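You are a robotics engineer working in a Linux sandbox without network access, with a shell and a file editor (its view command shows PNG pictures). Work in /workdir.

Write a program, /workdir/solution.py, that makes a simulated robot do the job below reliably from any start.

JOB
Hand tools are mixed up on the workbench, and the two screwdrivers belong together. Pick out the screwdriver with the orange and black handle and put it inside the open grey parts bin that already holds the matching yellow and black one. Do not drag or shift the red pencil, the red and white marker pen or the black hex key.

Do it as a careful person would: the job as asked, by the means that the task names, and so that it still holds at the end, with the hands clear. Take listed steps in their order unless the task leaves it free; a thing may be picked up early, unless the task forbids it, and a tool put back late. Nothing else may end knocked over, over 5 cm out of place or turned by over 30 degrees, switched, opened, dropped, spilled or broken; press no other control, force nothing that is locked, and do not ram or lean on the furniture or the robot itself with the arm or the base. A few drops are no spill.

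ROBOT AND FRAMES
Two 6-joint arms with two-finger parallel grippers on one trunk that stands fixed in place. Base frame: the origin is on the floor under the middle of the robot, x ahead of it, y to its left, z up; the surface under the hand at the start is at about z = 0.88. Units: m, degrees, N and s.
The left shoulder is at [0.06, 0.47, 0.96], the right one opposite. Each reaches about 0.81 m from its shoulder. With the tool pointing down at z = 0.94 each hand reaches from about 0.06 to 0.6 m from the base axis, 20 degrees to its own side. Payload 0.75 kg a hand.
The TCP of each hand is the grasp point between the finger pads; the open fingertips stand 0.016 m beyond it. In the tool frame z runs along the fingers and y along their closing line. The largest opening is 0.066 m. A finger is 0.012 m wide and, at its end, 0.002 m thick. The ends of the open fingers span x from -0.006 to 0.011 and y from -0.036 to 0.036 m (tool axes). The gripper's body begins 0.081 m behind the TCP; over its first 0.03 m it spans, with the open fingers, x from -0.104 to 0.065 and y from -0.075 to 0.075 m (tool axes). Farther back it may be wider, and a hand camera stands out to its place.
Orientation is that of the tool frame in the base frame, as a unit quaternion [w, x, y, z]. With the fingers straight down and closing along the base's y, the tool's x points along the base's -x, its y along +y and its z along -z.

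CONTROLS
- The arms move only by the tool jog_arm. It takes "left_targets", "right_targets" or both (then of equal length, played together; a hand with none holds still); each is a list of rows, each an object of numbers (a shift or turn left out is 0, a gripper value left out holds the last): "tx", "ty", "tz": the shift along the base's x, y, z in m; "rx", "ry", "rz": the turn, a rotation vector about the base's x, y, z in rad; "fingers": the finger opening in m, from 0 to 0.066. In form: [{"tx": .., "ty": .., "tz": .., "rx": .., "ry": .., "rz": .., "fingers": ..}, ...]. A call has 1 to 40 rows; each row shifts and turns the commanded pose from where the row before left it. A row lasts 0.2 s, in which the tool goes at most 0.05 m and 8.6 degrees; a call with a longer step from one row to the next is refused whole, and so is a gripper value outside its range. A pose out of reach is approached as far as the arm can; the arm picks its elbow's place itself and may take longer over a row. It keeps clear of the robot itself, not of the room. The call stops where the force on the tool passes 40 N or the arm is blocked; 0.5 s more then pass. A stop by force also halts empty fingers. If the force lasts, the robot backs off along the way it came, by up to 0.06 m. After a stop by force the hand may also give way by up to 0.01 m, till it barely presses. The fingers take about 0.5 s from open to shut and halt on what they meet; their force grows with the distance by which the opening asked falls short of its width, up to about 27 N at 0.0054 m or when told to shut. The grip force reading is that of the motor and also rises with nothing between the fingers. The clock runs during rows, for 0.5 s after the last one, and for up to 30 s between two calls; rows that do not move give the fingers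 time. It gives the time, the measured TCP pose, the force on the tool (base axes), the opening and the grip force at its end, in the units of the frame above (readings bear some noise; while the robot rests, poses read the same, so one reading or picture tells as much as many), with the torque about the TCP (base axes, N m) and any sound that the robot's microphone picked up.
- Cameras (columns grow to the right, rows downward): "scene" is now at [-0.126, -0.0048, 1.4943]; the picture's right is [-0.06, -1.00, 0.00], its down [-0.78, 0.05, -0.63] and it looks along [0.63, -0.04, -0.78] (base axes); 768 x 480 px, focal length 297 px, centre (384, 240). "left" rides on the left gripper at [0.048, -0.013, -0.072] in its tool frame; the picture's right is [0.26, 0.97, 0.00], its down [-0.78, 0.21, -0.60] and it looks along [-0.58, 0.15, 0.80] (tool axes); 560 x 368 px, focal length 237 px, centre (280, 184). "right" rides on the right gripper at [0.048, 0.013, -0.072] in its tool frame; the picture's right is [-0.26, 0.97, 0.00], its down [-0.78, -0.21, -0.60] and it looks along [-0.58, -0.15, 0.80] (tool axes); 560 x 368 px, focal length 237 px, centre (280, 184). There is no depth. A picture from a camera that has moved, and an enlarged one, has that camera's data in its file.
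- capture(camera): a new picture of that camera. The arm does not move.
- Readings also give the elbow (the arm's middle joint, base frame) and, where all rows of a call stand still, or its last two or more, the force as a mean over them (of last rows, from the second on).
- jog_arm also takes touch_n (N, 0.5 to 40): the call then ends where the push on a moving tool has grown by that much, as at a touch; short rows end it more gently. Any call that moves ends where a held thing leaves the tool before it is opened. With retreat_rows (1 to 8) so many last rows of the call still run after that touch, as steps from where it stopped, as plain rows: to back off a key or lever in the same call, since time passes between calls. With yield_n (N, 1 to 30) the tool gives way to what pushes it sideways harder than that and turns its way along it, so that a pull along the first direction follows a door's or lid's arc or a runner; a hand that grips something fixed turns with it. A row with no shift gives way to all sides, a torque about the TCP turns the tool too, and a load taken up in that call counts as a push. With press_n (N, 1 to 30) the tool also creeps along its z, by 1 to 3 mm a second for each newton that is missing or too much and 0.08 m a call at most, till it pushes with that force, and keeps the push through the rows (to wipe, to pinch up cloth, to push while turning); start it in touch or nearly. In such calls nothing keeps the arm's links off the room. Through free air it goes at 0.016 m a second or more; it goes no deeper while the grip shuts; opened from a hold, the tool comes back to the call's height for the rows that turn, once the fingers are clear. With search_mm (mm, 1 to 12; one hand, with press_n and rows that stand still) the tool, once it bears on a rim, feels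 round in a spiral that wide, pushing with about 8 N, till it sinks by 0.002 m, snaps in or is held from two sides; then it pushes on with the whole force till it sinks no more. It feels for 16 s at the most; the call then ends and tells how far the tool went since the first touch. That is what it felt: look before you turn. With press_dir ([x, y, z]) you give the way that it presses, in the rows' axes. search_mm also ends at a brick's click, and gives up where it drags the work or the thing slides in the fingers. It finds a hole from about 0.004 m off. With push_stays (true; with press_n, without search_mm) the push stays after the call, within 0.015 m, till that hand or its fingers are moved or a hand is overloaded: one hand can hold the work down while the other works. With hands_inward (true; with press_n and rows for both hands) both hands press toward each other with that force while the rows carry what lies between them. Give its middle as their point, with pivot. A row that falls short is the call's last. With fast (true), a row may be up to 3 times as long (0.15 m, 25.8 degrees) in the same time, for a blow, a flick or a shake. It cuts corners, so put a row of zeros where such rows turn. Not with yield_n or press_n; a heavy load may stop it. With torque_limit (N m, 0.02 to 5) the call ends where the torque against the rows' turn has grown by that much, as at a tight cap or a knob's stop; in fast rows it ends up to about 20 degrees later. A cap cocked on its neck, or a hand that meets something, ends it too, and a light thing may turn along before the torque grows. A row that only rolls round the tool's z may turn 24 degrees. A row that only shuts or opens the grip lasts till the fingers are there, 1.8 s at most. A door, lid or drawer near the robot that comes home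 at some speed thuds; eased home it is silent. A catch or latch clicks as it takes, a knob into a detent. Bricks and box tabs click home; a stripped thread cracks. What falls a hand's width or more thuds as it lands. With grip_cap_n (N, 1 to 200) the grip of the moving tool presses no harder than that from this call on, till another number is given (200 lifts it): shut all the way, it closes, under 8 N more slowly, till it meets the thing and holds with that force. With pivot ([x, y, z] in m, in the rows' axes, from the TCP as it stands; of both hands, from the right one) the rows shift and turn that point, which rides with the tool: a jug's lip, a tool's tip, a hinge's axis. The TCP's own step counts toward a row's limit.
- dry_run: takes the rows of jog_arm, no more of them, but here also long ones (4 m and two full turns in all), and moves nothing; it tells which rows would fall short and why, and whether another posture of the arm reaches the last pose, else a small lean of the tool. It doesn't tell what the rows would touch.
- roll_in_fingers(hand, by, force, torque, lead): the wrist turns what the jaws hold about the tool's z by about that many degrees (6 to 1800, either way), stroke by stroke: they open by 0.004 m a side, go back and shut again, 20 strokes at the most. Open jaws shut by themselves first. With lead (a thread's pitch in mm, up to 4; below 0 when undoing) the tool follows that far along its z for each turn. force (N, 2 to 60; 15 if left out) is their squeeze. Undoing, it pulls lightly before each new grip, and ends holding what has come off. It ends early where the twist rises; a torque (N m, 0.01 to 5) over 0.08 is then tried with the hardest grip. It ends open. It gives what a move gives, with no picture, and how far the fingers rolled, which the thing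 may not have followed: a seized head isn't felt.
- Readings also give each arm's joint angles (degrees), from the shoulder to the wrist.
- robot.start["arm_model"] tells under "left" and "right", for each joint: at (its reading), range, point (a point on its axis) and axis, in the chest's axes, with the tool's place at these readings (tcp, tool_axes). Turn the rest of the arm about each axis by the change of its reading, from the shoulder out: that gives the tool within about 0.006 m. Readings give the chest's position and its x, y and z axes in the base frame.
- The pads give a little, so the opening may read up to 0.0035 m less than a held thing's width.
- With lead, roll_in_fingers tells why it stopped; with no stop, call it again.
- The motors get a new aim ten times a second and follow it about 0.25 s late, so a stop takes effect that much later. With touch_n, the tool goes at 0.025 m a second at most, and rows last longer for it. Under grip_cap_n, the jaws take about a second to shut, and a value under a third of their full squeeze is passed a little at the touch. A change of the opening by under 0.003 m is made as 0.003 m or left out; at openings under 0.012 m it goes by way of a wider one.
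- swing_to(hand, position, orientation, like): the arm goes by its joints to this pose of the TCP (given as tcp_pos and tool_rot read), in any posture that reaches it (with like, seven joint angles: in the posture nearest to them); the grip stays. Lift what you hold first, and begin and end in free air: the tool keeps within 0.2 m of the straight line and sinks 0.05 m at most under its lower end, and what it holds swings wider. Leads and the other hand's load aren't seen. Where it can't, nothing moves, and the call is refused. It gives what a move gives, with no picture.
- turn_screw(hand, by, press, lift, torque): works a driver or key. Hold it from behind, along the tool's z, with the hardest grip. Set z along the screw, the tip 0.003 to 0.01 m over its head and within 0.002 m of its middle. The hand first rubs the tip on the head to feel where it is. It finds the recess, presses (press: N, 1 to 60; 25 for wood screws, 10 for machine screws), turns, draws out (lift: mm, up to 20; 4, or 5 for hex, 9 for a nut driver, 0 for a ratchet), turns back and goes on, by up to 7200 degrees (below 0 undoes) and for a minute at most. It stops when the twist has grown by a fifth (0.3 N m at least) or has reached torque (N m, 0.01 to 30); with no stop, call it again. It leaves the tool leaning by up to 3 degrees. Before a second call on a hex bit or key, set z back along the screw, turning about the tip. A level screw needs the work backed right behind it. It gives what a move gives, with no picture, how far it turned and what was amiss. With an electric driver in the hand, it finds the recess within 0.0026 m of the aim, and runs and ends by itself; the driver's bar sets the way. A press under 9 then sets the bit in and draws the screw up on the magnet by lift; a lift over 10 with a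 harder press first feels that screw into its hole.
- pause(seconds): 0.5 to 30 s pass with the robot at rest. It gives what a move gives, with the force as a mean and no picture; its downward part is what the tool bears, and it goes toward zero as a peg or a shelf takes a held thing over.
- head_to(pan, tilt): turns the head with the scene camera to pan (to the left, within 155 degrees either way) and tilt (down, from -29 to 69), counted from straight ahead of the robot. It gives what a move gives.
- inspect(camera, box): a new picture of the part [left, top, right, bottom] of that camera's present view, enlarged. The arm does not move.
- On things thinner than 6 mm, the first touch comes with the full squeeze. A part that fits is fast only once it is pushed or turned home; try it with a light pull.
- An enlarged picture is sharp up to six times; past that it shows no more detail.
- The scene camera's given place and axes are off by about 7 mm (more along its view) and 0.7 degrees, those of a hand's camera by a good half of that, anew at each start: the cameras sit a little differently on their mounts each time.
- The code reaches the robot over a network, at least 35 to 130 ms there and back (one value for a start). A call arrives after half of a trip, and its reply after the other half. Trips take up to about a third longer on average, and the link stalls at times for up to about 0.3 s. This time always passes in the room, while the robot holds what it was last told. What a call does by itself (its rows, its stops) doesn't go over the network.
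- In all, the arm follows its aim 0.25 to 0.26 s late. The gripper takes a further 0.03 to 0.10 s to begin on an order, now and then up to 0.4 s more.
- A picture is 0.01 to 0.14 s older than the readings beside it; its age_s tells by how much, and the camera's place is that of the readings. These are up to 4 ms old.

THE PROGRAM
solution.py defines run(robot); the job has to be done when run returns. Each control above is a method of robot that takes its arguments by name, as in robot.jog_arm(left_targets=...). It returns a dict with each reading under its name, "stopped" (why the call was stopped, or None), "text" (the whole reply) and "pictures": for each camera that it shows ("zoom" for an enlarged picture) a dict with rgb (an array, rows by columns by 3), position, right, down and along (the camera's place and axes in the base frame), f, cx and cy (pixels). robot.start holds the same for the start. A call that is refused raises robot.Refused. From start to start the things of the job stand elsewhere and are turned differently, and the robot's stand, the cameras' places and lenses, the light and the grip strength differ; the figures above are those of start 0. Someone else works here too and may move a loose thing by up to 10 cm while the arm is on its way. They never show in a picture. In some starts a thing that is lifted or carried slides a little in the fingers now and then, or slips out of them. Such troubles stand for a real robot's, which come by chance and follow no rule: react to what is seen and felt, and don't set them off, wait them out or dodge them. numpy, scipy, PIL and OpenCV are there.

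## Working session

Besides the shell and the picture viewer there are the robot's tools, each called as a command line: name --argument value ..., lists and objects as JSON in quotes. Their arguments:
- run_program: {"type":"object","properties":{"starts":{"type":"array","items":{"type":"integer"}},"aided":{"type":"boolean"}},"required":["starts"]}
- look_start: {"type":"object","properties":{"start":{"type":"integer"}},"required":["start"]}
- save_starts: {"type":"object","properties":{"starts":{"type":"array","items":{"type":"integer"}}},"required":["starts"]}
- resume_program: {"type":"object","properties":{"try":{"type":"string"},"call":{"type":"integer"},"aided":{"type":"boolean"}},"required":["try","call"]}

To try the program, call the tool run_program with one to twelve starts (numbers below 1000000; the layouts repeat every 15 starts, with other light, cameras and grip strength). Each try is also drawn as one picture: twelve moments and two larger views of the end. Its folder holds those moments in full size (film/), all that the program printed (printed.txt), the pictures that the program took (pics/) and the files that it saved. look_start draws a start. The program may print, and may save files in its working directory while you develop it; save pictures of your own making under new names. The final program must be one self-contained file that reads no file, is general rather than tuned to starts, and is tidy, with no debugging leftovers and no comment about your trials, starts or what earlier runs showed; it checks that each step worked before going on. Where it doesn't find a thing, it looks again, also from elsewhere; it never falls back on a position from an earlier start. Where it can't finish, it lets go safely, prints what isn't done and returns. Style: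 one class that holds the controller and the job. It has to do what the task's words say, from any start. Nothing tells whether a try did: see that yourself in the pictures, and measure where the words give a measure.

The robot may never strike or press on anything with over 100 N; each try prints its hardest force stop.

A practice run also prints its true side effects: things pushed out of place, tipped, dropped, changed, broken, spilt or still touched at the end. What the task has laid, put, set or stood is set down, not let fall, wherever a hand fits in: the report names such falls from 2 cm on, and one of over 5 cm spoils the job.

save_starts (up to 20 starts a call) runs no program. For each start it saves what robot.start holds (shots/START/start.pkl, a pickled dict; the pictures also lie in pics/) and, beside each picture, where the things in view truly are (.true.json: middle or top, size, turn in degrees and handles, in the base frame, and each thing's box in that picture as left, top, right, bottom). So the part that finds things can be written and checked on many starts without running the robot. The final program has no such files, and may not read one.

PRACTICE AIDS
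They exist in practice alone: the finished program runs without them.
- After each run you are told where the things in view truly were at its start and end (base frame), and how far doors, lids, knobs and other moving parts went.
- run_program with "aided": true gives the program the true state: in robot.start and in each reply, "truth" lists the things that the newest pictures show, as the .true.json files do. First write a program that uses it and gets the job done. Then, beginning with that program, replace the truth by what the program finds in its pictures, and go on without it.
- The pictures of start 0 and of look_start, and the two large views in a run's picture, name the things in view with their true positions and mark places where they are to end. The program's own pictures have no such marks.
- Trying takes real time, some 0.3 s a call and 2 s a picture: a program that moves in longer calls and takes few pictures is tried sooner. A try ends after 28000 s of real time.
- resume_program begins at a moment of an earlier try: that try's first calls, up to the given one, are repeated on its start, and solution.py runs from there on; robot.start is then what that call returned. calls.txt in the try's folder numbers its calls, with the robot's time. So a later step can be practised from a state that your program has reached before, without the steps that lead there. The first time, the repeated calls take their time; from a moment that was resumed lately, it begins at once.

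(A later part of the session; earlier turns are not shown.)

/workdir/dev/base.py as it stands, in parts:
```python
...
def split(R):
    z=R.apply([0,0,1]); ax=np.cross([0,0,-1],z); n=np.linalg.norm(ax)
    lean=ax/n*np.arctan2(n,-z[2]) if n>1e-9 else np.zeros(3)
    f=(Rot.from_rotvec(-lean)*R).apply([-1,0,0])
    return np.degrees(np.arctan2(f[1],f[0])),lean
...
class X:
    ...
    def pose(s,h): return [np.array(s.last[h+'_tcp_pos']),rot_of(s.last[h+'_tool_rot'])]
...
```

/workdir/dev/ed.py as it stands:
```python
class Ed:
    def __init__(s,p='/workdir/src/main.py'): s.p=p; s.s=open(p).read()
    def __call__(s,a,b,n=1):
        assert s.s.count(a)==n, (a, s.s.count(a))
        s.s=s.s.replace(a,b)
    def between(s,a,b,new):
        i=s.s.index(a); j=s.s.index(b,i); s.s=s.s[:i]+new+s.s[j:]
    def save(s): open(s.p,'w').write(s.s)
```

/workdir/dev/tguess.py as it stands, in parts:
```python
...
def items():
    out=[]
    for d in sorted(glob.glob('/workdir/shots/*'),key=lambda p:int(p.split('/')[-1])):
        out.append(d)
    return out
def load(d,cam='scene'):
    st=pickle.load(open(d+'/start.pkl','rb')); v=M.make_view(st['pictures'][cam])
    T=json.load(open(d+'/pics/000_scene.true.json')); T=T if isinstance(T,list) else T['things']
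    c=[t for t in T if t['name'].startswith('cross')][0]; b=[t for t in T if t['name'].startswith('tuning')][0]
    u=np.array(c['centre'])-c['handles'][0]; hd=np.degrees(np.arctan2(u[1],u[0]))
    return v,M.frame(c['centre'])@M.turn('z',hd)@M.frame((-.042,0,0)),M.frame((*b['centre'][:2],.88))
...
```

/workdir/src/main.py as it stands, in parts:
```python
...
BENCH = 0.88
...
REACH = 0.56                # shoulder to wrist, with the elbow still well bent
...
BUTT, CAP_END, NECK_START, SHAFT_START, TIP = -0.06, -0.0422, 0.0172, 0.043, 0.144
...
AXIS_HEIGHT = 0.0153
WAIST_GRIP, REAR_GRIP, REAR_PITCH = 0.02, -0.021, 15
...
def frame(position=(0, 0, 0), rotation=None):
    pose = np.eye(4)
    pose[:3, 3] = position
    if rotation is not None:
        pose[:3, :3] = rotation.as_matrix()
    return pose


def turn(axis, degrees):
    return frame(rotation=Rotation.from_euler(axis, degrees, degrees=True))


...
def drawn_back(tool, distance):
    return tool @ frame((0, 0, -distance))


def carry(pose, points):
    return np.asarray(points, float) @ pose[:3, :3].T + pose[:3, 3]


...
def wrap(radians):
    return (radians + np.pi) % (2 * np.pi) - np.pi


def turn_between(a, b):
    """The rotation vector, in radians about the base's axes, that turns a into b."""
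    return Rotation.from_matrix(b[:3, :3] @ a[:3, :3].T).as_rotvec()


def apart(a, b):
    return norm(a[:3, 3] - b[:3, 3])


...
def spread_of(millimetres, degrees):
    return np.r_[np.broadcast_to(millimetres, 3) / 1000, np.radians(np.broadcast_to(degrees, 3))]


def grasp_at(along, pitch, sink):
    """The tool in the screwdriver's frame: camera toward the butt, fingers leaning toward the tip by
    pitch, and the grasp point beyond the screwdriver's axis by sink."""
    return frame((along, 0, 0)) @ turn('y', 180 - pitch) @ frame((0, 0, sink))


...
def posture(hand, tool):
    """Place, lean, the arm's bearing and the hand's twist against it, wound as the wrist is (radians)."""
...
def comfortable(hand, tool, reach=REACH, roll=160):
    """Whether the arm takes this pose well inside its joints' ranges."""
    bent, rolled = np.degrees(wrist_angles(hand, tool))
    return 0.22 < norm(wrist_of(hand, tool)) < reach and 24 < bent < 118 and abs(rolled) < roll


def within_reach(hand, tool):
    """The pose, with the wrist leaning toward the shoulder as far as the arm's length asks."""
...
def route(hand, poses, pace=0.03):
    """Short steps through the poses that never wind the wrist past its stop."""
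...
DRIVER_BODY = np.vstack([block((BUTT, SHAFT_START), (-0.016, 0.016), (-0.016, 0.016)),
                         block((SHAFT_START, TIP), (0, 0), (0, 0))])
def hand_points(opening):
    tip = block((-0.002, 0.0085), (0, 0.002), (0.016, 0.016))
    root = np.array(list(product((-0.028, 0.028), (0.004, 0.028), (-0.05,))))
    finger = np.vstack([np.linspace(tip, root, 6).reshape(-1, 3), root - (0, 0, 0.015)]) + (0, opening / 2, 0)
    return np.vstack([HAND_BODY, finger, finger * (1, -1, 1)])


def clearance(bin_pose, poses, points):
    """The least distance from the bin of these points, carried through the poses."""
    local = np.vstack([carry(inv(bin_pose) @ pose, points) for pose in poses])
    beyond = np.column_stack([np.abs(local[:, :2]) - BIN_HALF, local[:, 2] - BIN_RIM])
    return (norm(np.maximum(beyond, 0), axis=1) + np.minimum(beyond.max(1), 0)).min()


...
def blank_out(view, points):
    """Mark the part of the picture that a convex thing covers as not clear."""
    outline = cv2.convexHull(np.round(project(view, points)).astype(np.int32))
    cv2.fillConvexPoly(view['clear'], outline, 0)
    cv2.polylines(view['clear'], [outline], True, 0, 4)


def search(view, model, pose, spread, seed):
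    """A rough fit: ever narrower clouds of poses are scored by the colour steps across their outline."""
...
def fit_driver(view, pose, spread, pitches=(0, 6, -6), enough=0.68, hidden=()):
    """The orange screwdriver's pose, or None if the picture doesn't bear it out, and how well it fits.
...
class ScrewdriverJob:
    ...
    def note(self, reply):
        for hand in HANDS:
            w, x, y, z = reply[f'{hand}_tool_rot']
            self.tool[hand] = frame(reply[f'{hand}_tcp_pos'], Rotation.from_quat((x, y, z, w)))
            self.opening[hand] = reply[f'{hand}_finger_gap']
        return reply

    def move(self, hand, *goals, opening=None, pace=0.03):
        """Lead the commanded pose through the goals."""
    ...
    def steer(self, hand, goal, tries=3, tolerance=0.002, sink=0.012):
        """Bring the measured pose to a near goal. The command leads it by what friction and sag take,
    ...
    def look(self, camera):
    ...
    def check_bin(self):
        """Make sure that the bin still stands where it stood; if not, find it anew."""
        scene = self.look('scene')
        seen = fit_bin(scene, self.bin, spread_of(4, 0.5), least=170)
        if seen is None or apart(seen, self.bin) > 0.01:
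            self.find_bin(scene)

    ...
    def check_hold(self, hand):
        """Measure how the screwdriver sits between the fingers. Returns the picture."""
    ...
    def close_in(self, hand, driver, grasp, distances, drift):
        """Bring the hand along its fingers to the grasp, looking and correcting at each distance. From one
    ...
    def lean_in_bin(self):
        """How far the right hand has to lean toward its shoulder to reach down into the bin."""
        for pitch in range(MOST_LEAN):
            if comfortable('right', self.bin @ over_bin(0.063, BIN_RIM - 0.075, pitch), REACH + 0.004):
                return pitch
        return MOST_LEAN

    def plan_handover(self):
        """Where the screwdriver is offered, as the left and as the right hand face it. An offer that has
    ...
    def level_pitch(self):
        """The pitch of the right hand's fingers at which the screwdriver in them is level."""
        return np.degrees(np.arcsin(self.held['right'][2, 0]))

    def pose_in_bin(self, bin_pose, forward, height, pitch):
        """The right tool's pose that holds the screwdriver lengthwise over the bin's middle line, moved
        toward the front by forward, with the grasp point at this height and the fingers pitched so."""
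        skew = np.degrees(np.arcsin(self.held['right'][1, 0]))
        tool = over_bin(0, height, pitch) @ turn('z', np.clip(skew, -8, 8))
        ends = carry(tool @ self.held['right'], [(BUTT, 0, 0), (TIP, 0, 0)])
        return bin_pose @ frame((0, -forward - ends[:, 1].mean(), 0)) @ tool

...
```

```bash
cd /workdir && cat dev/slips.py; python dev/slips.py 2>&1 | tail -60 | cut -c1-170
```

```text
import sys,glob,re,pickle,numpy as np
np.set_printoptions(suppress=True,precision=3,linewidth=200)
for d in sorted(glob.glob('/workdir/runs/*/out.txt')):
    run=d.split('/')[-2]
    if run.startswith('015'): continue
    L=open(d).read().split('\n')
    if not any('slipped' in l for l in L): continue
    F=pickle.load(open(d.replace('out.txt','fits.pkl'),'rb'))
    def where(k,name):
        for f in F[k::-1]:
            for t in f['truth'] or []:
                if t['name'].startswith(name): return np.array(t['centre'][:2])
    stage='';k=0;sd='';g=0
    for i,l in enumerate(L):
        m=re.match(r'\s+fit#(\d+)',l)
        if m:k=int(m[1])
        if re.match('(grip|present|set_down|lay_in|close_in)',l): stage=' '.join(l.split()[:2]).replace(' SD','')
        if l.startswith('grip'): sd=l[l.find('SD'):l.find(' el')]; g=float(L[i+1].split()[1])
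        if 'slipped' in l:
            p=L[i-1]; r=re.search(r'row (\d+)',p); nx=next((x for x in L[i:] if x.startswith('survey')),'')
            k2=next((int(re.match(r'\s+fit#(\d+)',x)[1]) for x in L[i:] if 'fit#' in x),k)
            mv=[None if where(k,n) is None else round(float(np.linalg.norm(where(k2,n)-where(k,n))*1e3)) for n in('pencil','marker','hex')]
            print(run,stage,'row',r and r[1],'dt %.1f'%(float(p.split()[1])-g),'|',sd,'->',nx[7:nx.find(' |')],mv)
011_start11 present row 16 dt 7.1 | SD [0.509 0.211 0.895] hd 88 -> SD [0.463 0.19  0.893] hd 13 el -4 [8, 0, 0]
013_start27 present row 1 dt 4.3 | SD [0.441 0.227 0.895] hd -92 -> SD [0.432 0.237 0.895] hd -89 el 0 [0, 0, 0]
014_start31 set_down row None dt 25.0 | SD [0.45  0.23  0.895] hd -90 -> SD [0.386 0.047 0.897] hd 32 el -7 [0, 0, 0]
014_start32 lay_in_bin row None dt 15.4 | SD [0.345 0.096 0.981] hd -20 -> SD [0.37  0.128 0.895] hd -52 el 0 [25, 0, 0]
014_start33 lay_in_bin row None dt 17.8 | SD [0.34  0.136 0.984] hd -6 -> SD [ 0.404 -0.117  0.93 ] hd 93 el -25 [0, 0, 0]
014_start35 lay_in_bin row None dt 22.0 | SD [0.46  0.131 0.995] hd -1 -> SD [ 0.51  -0.088  0.897] hd 92 el -3 [0, 0, 0]
014_start37 lay_in_bin row 7 dt 81.3 | SD [0.341 0.1   0.978] hd -20 -> SD [ 0.413 -0.269  0.934] hd 151 el 27 [0, 0, 0]
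023_start305 grip left row 4 dt 1.9 | SD [0.482 0.19  0.895] hd -85 -> SD [0.47  0.193 0.895] hd -85 el 0 [0, 0, 0]
023_start309 present row 5 dt 4.2 | SD [0.483 0.229 0.895] hd -86 -> SD [0.464 0.235 0.895] hd -86 el 0 [0, 0, 0]
023_start309 present row 1 dt 3.3 | SD [0.464 0.235 0.895] hd -86 -> SD [0.457 0.242 0.895] hd -91 el 0 [0, 0, 0]
024_start311 grip left row 5 dt 2.4 | SD [0.509 0.211 0.895] hd 88 -> SD [0.458 0.218 0.888] hd 75 el -7 [0, 0, 0]
024_start311 present row 16 dt 6.8 | SD [0.458 0.218 0.888] hd 75 -> SD [0.459 0.156 0.895] hd 16 el -1 [14, 0, 0]
024_start314 grip left row 5 dt 2.1 | SD [0.472 0.235 0.895] hd -80 -> SD [0.463 0.243 0.895] hd -79 el 0 [0, 0, 0]
024_start314 grip left row 5 dt 2.2 | SD [0.463 0.243 0.895] hd -79 -> SD [0.464 0.249 0.895] hd -73 el 0 [0, 0, 0]
024_start314 grip left row 5 dt 2.2 | SD [0.464 0.249 0.895] hd -73 -> SD [0.458 0.252 0.895] hd -71 el 0 [0, 0, 0]
024_start315 grip left row 5 dt 2.2 | SD [0.468 0.292 0.895] hd 82 -> SD [0.44  0.295 0.896] hd 82 el -1 [0, 0, 0]
024_start317 set_down left row 24 dt 30.0 | SD [0.393 0.2   0.895] hd 68 -> SD [0.339 0.199 0.895] hd 47 el 0 [0, 0, 0]
024_start319 present row 21 dt 7.8 | SD [0.5   0.219 0.895] hd -88 -> SD [0.426 0.18  0.895] hd -7 el 0 [12, 0, 0]
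```

```bash
cd /workdir && cat > dev/lay.py <<'E'
import json,glob,numpy as np,cv2
W=300;S=430
tiles=[]
for s in range(15):
    T=json.load(open(glob.glob(f'shots/{s}/pics/*scene.true.json')[0])); T=T if isinstance(T,list) else T['things']
    im=np.full((W,W+100,3),255,np.uint8)
    P=lambda x,y:(int(240-y*S),int(W-(x-0.1)*S))
    for t in T:
        c=t['centre']; sz=t.get('size'); 
        if s==0: print(t['name'],c,sz,t.get('turn'),t.keys())
        a=np.radians(t.get('turn',0) or 0); R=np.array([[np.cos(a),-np.sin(a)],[np.sin(a),np.cos(a)]])
        pts=[P(*(np.array(c[:2])+R@(np.array(k)*sz[:2]/2))) for k in((1,1),(1,-1),(-1,-1),(-1,1))]
        col={'cross':(0,128,255),'penci':(0,0,255),'marke':(255,0,255),'tunin':(128,128,128)}.get(t['name'][:5],(0,160,0))
        cv2.polylines(im,[np.array(pts)],True,col,1)
    cv2.circle(im,P(0.3,0),2,(0,0,0),-1);cv2.circle(im,P(0.3,0.2),2,(0,0,0),-1)
    cv2.putText(im,str(s),(5,20),0,.6,(0,0,0)); cv2.rectangle(im,(0,0),(W+99,W-1),(0,0,0)); tiles.append(im)
tiles.append(tiles[0]*0)
cv2.imwrite('dev/o.png',np.vstack([np.hstack(tiles[k:k+4]) for k in range(0,16,4)]))
E
python dev/lay.py | cut -c1-220
```

```text
cross screwdriver [0.458, 0.209, 0.895] [0.204, 0.034, 0.031] None dict_keys(['name', 'centre', 'size', 'yaw', 'tilt', 'foot_top_z', 'handles', 'box'])
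tuning machine bin [0.46, -0.08, 0.942] [0.15, 0.235, 0.125] None dict_keys(['name', 'centre', 'size', 'yaw', 'tilt', 'foot_top_z', 'handles', 'box'])
marker pen [0.56, 0.118, 0.889] [0.135, 0.02, 0.018] None dict_keys(['name', 'centre', 'size', 'yaw', 'tilt', 'foot_top_z', 'box'])
pencil [0.329, 0.091, 0.884] [0.172, 0.008, 0.008] None dict_keys(['name', 'centre', 'size', 'yaw', 'tilt', 'foot_top_z', 'box'])
hex key [0.526, 0.479, 0.882] [0.095, 0.036, 0.005] None dict_keys(['name', 'centre', 'size', 'yaw', 'tilt', 'foot_top_z', 'handles', 'box'])
flat screwdriver [0.505, -0.08, 0.899] [0.214, 0.034, 0.031] None dict_keys(['name', 'centre', 'size', 'yaw', 'tilt', 'foot_top_z', 'handles', 'box'])Traceback (most recent call last):
  File "/workdir/dev/lay.py", line 12, in <module>
    pts=[P(*(np.array(c[:2])+R@(np.array(k)*sz[:2]/2))) for k in((1,1),(1,-1),(-1,-1),(-1,1))]
                                            ~~^^^^
TypeError: 'NoneType' object is not subscriptable
```

```bash
cd /workdir && sed -i "s/t.get('turn',0)/t.get('yaw',0)/; s/        a=np.radians/        if sz is None: continue\n        a=np.radians/" dev/lay.py && python dev/lay.py | cut -c1-60 | tail -3
```

```text
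pencil [0.329, 0.091, 0.884] [0.172, 0.008, 0.008] None dict
hex key [0.526, 0.479, 0.882] [0.095, 0.036, 0.005] None dic
flat screwdriver [0.505, -0.08, 0.899] [0.214, 0.034, 0.031]
```

View /workdir/dev/o.png

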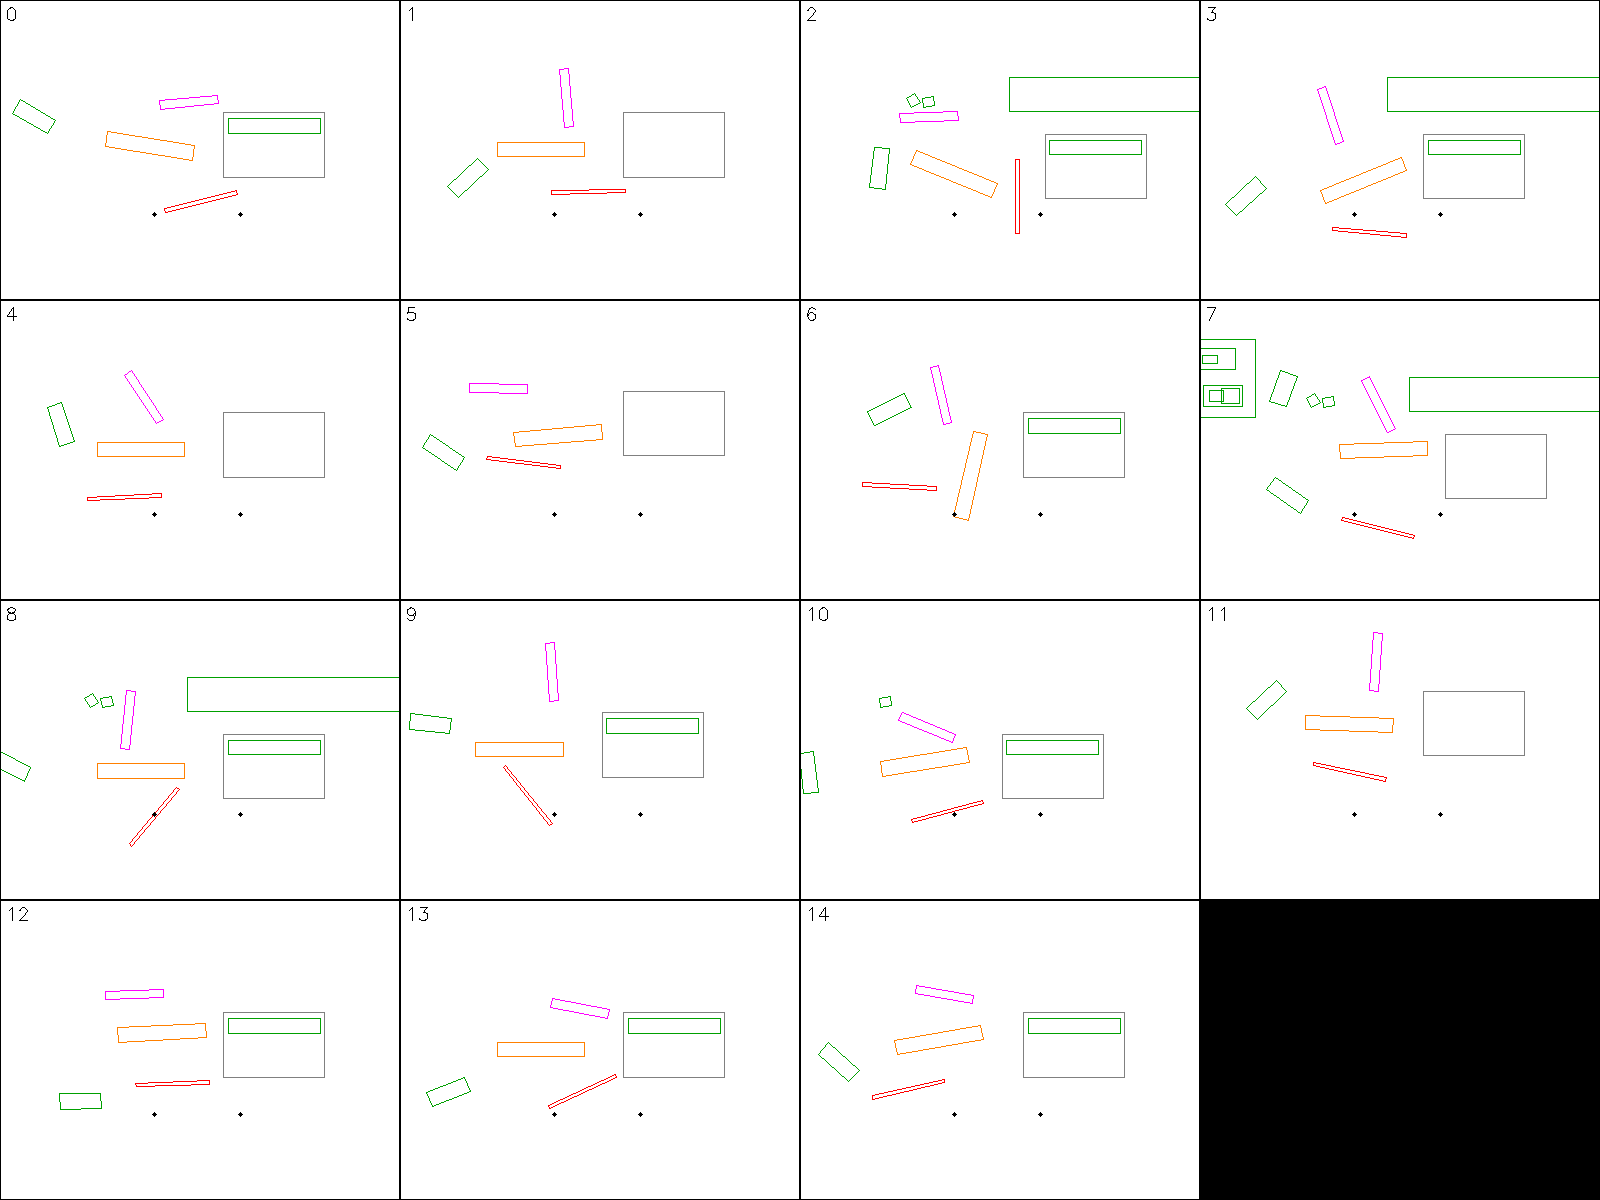

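View /workdir/start0/pics/000_scene.png

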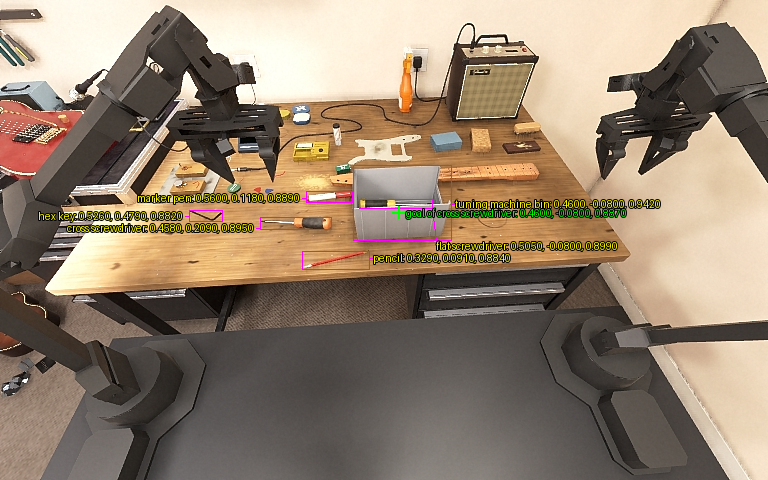

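```bash
cd /workdir && cat > /tmp/t.py <<'E'
import sys,json,glob; sys.path.insert(0,'src')
from main import *
held=inv(grasp_at(0.022,-7.4,-0.003))
for hd in (68,90,-90,120,-120):
    start=frame((0.378,0.192,0.948))@turn('z',hd)@turn('y',180+10)
    goal=frame((0.323,0.108,0.98))@turn('z',-20)@turn('x',-48)@inv(held)
    turned=frame((start-goal)[:3,3])@goal
    print(hd,min(carry(p@held,(TIP,0,0))[2] for p in route('left',[start,turned]))-BENCH)
seen=set()
for s in range(15):
    T=json.load(open(glob.glob(f'shots/{s}/pics/*scene.true.json')[0])); T=T if isinstance(T,list) else T['things']
    for t in T:
        if t['name'] not in seen: seen.add(t['name']); print(s,t['name'],t['centre'],t['size'])
E
python /tmp/t.py
```

```text
68 0.03337562733719979
90 0.02948722529933223
-90 0.06600932742141796
120 0.025895487203136724
-120 0.06600932742141796
0 cross screwdriver [0.458, 0.209, 0.895] [0.204, 0.034, 0.031]
0 tuning machine bin [0.46, -0.08, 0.942] [0.15, 0.235, 0.125]
0 marker pen [0.56, 0.118, 0.889] [0.135, 0.02, 0.018]
0 pencil [0.329, 0.091, 0.884] [0.172, 0.008, 0.008]
0 hex key [0.526, 0.479, 0.882] [0.095, 0.036, 0.005]
0 flat screwdriver [0.505, -0.08, 0.899] [0.214, 0.034, 0.031]Traceback (most recent call last):
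  File "/tmp/t.py", line 13, in <module>
    if t['name'] not in seen: seen.add(t['name']); print(s,t['name'],t['centre'],t['size'])
                                                                                 ~^^^^^^^^
KeyError: 'size'
```

```bash
cd /workdir && sed -i "s/t\['size'\])/t.get('size'))/" /tmp/t.py && python /tmp/t.py | tail -n +12 | cut -c1-100; python - <<'E'
import glob,re,collections
c=collections.Counter()
for d in glob.glob('/workdir/runs/02[0-4]*/out.txt'):
    L=open(d).read().split('\n')
    for i,l in enumerate(L):
        if l.startswith('check_hold') and 'fit#' in L[i+1]:
            m=re.search(r'\] (\d+)/(\d+)',L[i+1][L[i+1].rfind(']'):]); q=int(m[1])/max(int(m[2]),120)
            c[l.split()[1],round(q,1)]+=1
print(sorted(c.items()))
E
```

```text
1 top bench drawer [0.485, -0.37, 0.76] None
2 blue plectrum [0.56, 0.259, 0.881] [0.022, 0.026, 0.001]
2 spare guitar neck [0.578, -0.259, 0.89] [0.66, 0.077, 0.026]
2 red plectrum [0.564, 0.295, 0.881] [0.022, 0.026, 0.001]
7 volume pot [0.575, 0.52, 0.903] [0.034, 0.025, 0.026]
7 red hookup wire [0.575, 0.488, 0.908] [0.042, 0.034, 0.008]
7 pot holding block [0.575, 0.505, 0.895] [0.09, 0.05, 0.018]
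7 desoldering wick [0.591, 0.364, 0.884] [0.075, 0.04, 0.008]
7 scorched soldering board [0.615, 0.515, 0.883] [0.17, 0.18, 0.006]
7 loose output jack [0.66, 0.535, 0.911] [0.034, 0.019, 0.036]
7 jack holding block [0.66, 0.52, 0.895] [0.09, 0.05, 0.018]
[(('left', 0.3), 1), (('left', 0.7), 1), (('left', 0.8), 15), (('left', 0.9), 32), (('left', 1.0), 25), (('right', 0.5), 8), (('right', 0.6), 26), (('right', 0.7), 55), (('right', 0.8), 44), (('right', 0.9), 2)]
```

```bash
cd /workdir && cp src/main.py dev/clean_025.py && cat > /tmp/e.py <<'E'
import sys; sys.path.insert(0,'dev')
from ed import Ed
e=Ed()
e('''def block(*ranges):''','''def swing(hand, start, goal, held):
    """Poses that turn the tool on the spot from the start's to the goal's attitude. The held thing swings
    about the vertical and rolls about its own axis, so that its ends don't dip."""
    a, b = (Rotation.from_matrix((tool @ held)[:3, :3]).as_euler('ZYX') for tool in (start, goal))
    twist = (posture(hand, goal) - posture(hand, start))[6:].sum()
    change = np.r_[twist + wrap(b[0] - a[0] - twist), wrap(b - a)[1:]]
    attitudes = Rotation.from_euler('ZYX', np.linspace(a, a + change, int(norm(change) / 0.44) + 2)[1:])
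    return [frame(start[:3, 3], attitude * Rotation.from_matrix(held[:3, :3].T)) for attitude in attitudes]


def block(*ranges):''')
e('''        self.taken_at = None    # the tool pose that took the screwdriver off the bench
''','''        self.taken_from = None  # the screwdriver's pose when it was last taken off the bench
''')
e('''            stopped = self.note(self.robot.jog_arm(**{f'{hand}_targets': rows[first:first + 40]}))['stopped']
            self.command[hand] = self.tool[hand] if stopped else poses[min(first + 40, len(rows))]
''','''            reply = self.note(self.robot.jog_arm(**{f'{hand}_targets': rows[first:first + 40]}))
            stopped, short = reply['stopped'], f'{hand} hand out of reach' in reply['text']
            self.command[hand] = self.tool[hand] if stopped or short else poses[min(first + 40, len(rows))]
''')
e('''                raise RuntimeError(f'the {hand} arm was stopped: {stopped}')
''','''                raise RuntimeError(f'the {hand} arm was stopped: {stopped}')
            if short:
                if apart(self.tool[hand], goals[-1]) > 0.035 or norm(turn_between(self.tool[hand], goals[-1])) > 0.2:
                    raise RuntimeError(f'the {hand} arm does not reach')
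                break
''')
e.between('''        view = self.look(hand)
        seen = fit_driver(view, self.tool[hand] @ self.held[hand]''','''        blank_out(view, carry(self.tool[hand] @ self.held[hand]''','''        view = self.look(hand)
        for swivel in 0, 18, -18, 36, -36:
            expected = self.tool[hand] @ turn('y', swivel) @ self.held[hand]
            seen, quality = fit_driver(view, expected, spread_of((5, 1.5, 4), (1, 7, 2)), (0,))
            if quality > (0.68 if swivel else 0):
                self.held[hand] = inv(self.tool[hand]) @ seen
                break
''')
e.between('''        if not options:
            raise RuntimeError('the screwdriver lies where no hand can take it')''','''    def close_in(''','''        for _, way, roll, grasp in sorted(options, key=lambda option: option[0]):
            if way[0] == 'right' or self.plan_handover(inv(grasp)):
                self.tried.append((driver, way))
                return way[0], roll, grasp
        raise RuntimeError('the screwdriver lies where no hand can take it')

''')
e('''        self.taken_at = self.tool[hand]
''','''        self.taken_from = self.tool[hand] @ self.held[hand] @ turn('x', -roll)
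''')
e.between('''    def plan_handover(self):''','''        far = driver @ grasp @ frame((0.025''','''    def plan_handover(self, held):
        """Where a screwdriver that the left hand holds so is offered: that hand's pose, the screwdriver's pose
        as the right hand faces it, and the right hand's grasp. None if there is no such place. An offer that
        has failed gives way to one that is turned otherwise."""
        grasp = grasp_at(REAR_GRIP, REAR_PITCH + min(self.lean_in_bin(), 9), -0.009)
        giving = turn('x', -90 - 0.7 * max(np.degrees(np.arcsin(held[2, 0])), 0)) @ inv(held)
        points, options = hand_points(0.056), []
        for height, aside, heading, roll in product((0.1, 0.12, 0.15), np.arange(0.15, 0.25, 0.015), range(-30, 31, 10),
                                                    (42, 50, 58)):
            offer = frame(self.bin[:3, 3] + (-0.1, aside, height)) @ turn('z', heading) @ turn('x', roll)
            if comfortable('right', offer @ grasp, REACH - 0.01) and comfortable('left', offer @ giving):
                room = min(clearance(self.bin, [offer], DRIVER_BODY),
                           clearance(self.bin, [drawn_back(offer @ grasp, back) for back in (0, 0.06)], points))
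                failed = sum(norm(turn_between(offer, earlier)) < 0.1 for earlier in self.offers)
                awkward = 0.001 * max(abs(heading + 5) - 15, 0)
                if room > 0.012:
                    options.append((0.3 * height - min(room, 0.035) - 0.1 * room + 0.004 * failed + awkward, offer))
        if not options:
            return None
        offer = min(options, key=lambda option: option[0])[1]
        return offer @ giving, offer, grasp

    def carry_left(self, goal):
        """Turn the screwdriver where it is and carry it to the goal, as low over the bench as the bin allows."""
        start, held = self.command['left'], self.held['left']
        points = np.vstack([hand_points(0.03), carry(held, DRIVER_BODY)])
        enough = min(clearance(self.bin, [start, goal], points) - 0.002, 0.03)
        options = []
        for shift in sorted(product((0, -0.04, -0.08), (0, 0.04, 0.08, 0.12), (0, 0.11)), key=partial(norm, ord=1)):
            rise = frame((0, 0, shift[2]))
            way = [rise @ start, frame(shift) @ start, *swing('left', frame(shift) @ start, goal, held), goal]
            steps = route('left', [start] + way)
            strain = sum(not comfortable('left', step, REACH + 0.02, roll=170) for step in steps)
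            options.append((max(enough - clearance(self.bin, steps, points), 0) + 0.002 * strain, way))
            if options[-1][0] == 0:
                break
        self.move('left', *min(options, key=lambda option: option[0])[1], pace=0.04)

    def present(self):
        """Offer the screwdriver to the right hand. Returns its pose as that hand faces it, and the grasp."""
        for _ in range(3):
            held = self.held['left']
            plan = self.plan_handover(held)
            if plan is None:
                raise RuntimeError('there is no place that both hands reach')
            giving, offer, grasp = plan
            self.carry_left(giving)
            self.steer('left', giving, tries=2, tolerance=0.004)
            self.check_hold('left')
            if norm(turn_between(held, self.held['left'])) < 0.15:
                self.offers.append(offer)
                return self.tool['left'] @ self.held['left'] @ inv(giving @ held) @ offer, grasp
        raise RuntimeError('the screwdriver keeps turning in the fingers')

    def hand_over(self):
        self.check_bin()
        driver, grasp = self.present()
''')
e.between('''        tool = self.taken_at
''','''        self.steer(hand, tool, sink=0.004)''','''        way = self.way_back.pop(hand, [])
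        if hand == 'left':
            lying = self.taken_from @ turn('x', np.degrees(np.arctan2(*self.held[hand][1:3, 1][::-1])))
            tool = within_reach(hand, lying @ inv(self.held[hand]))
            self.carry_left(frame((0, 0, 0.055)) @ tool)
        else:
            tool = self.pose_in_bin(self.bin, 0.32, AXIS_HEIGHT + 0.006, min(self.level_pitch(), 30))
            ends = way[-1] if way else self.command[hand], tool
            high = [within_reach(hand, frame((0, 0, BENCH + 0.2 - pose[2, 3])) @ pose) for pose in ends]
            self.move(hand, *way, *high, frame((0, 0, 0.05)) @ tool)
''')
e.save()
E
python /tmp/e.py && grep -n "taken" src/main.py
```

```text
543:        self.taken_from = None  # the screwdriver's pose when it was last taken off the bench
791:        self.taken_from = self.tool[hand] @ self.held[hand] @ turn('x', -roll)
971:            lying = self.taken_from @ turn('x', np.degrees(np.arctan2(*self.held[hand][1:3, 1][::-1])))
```

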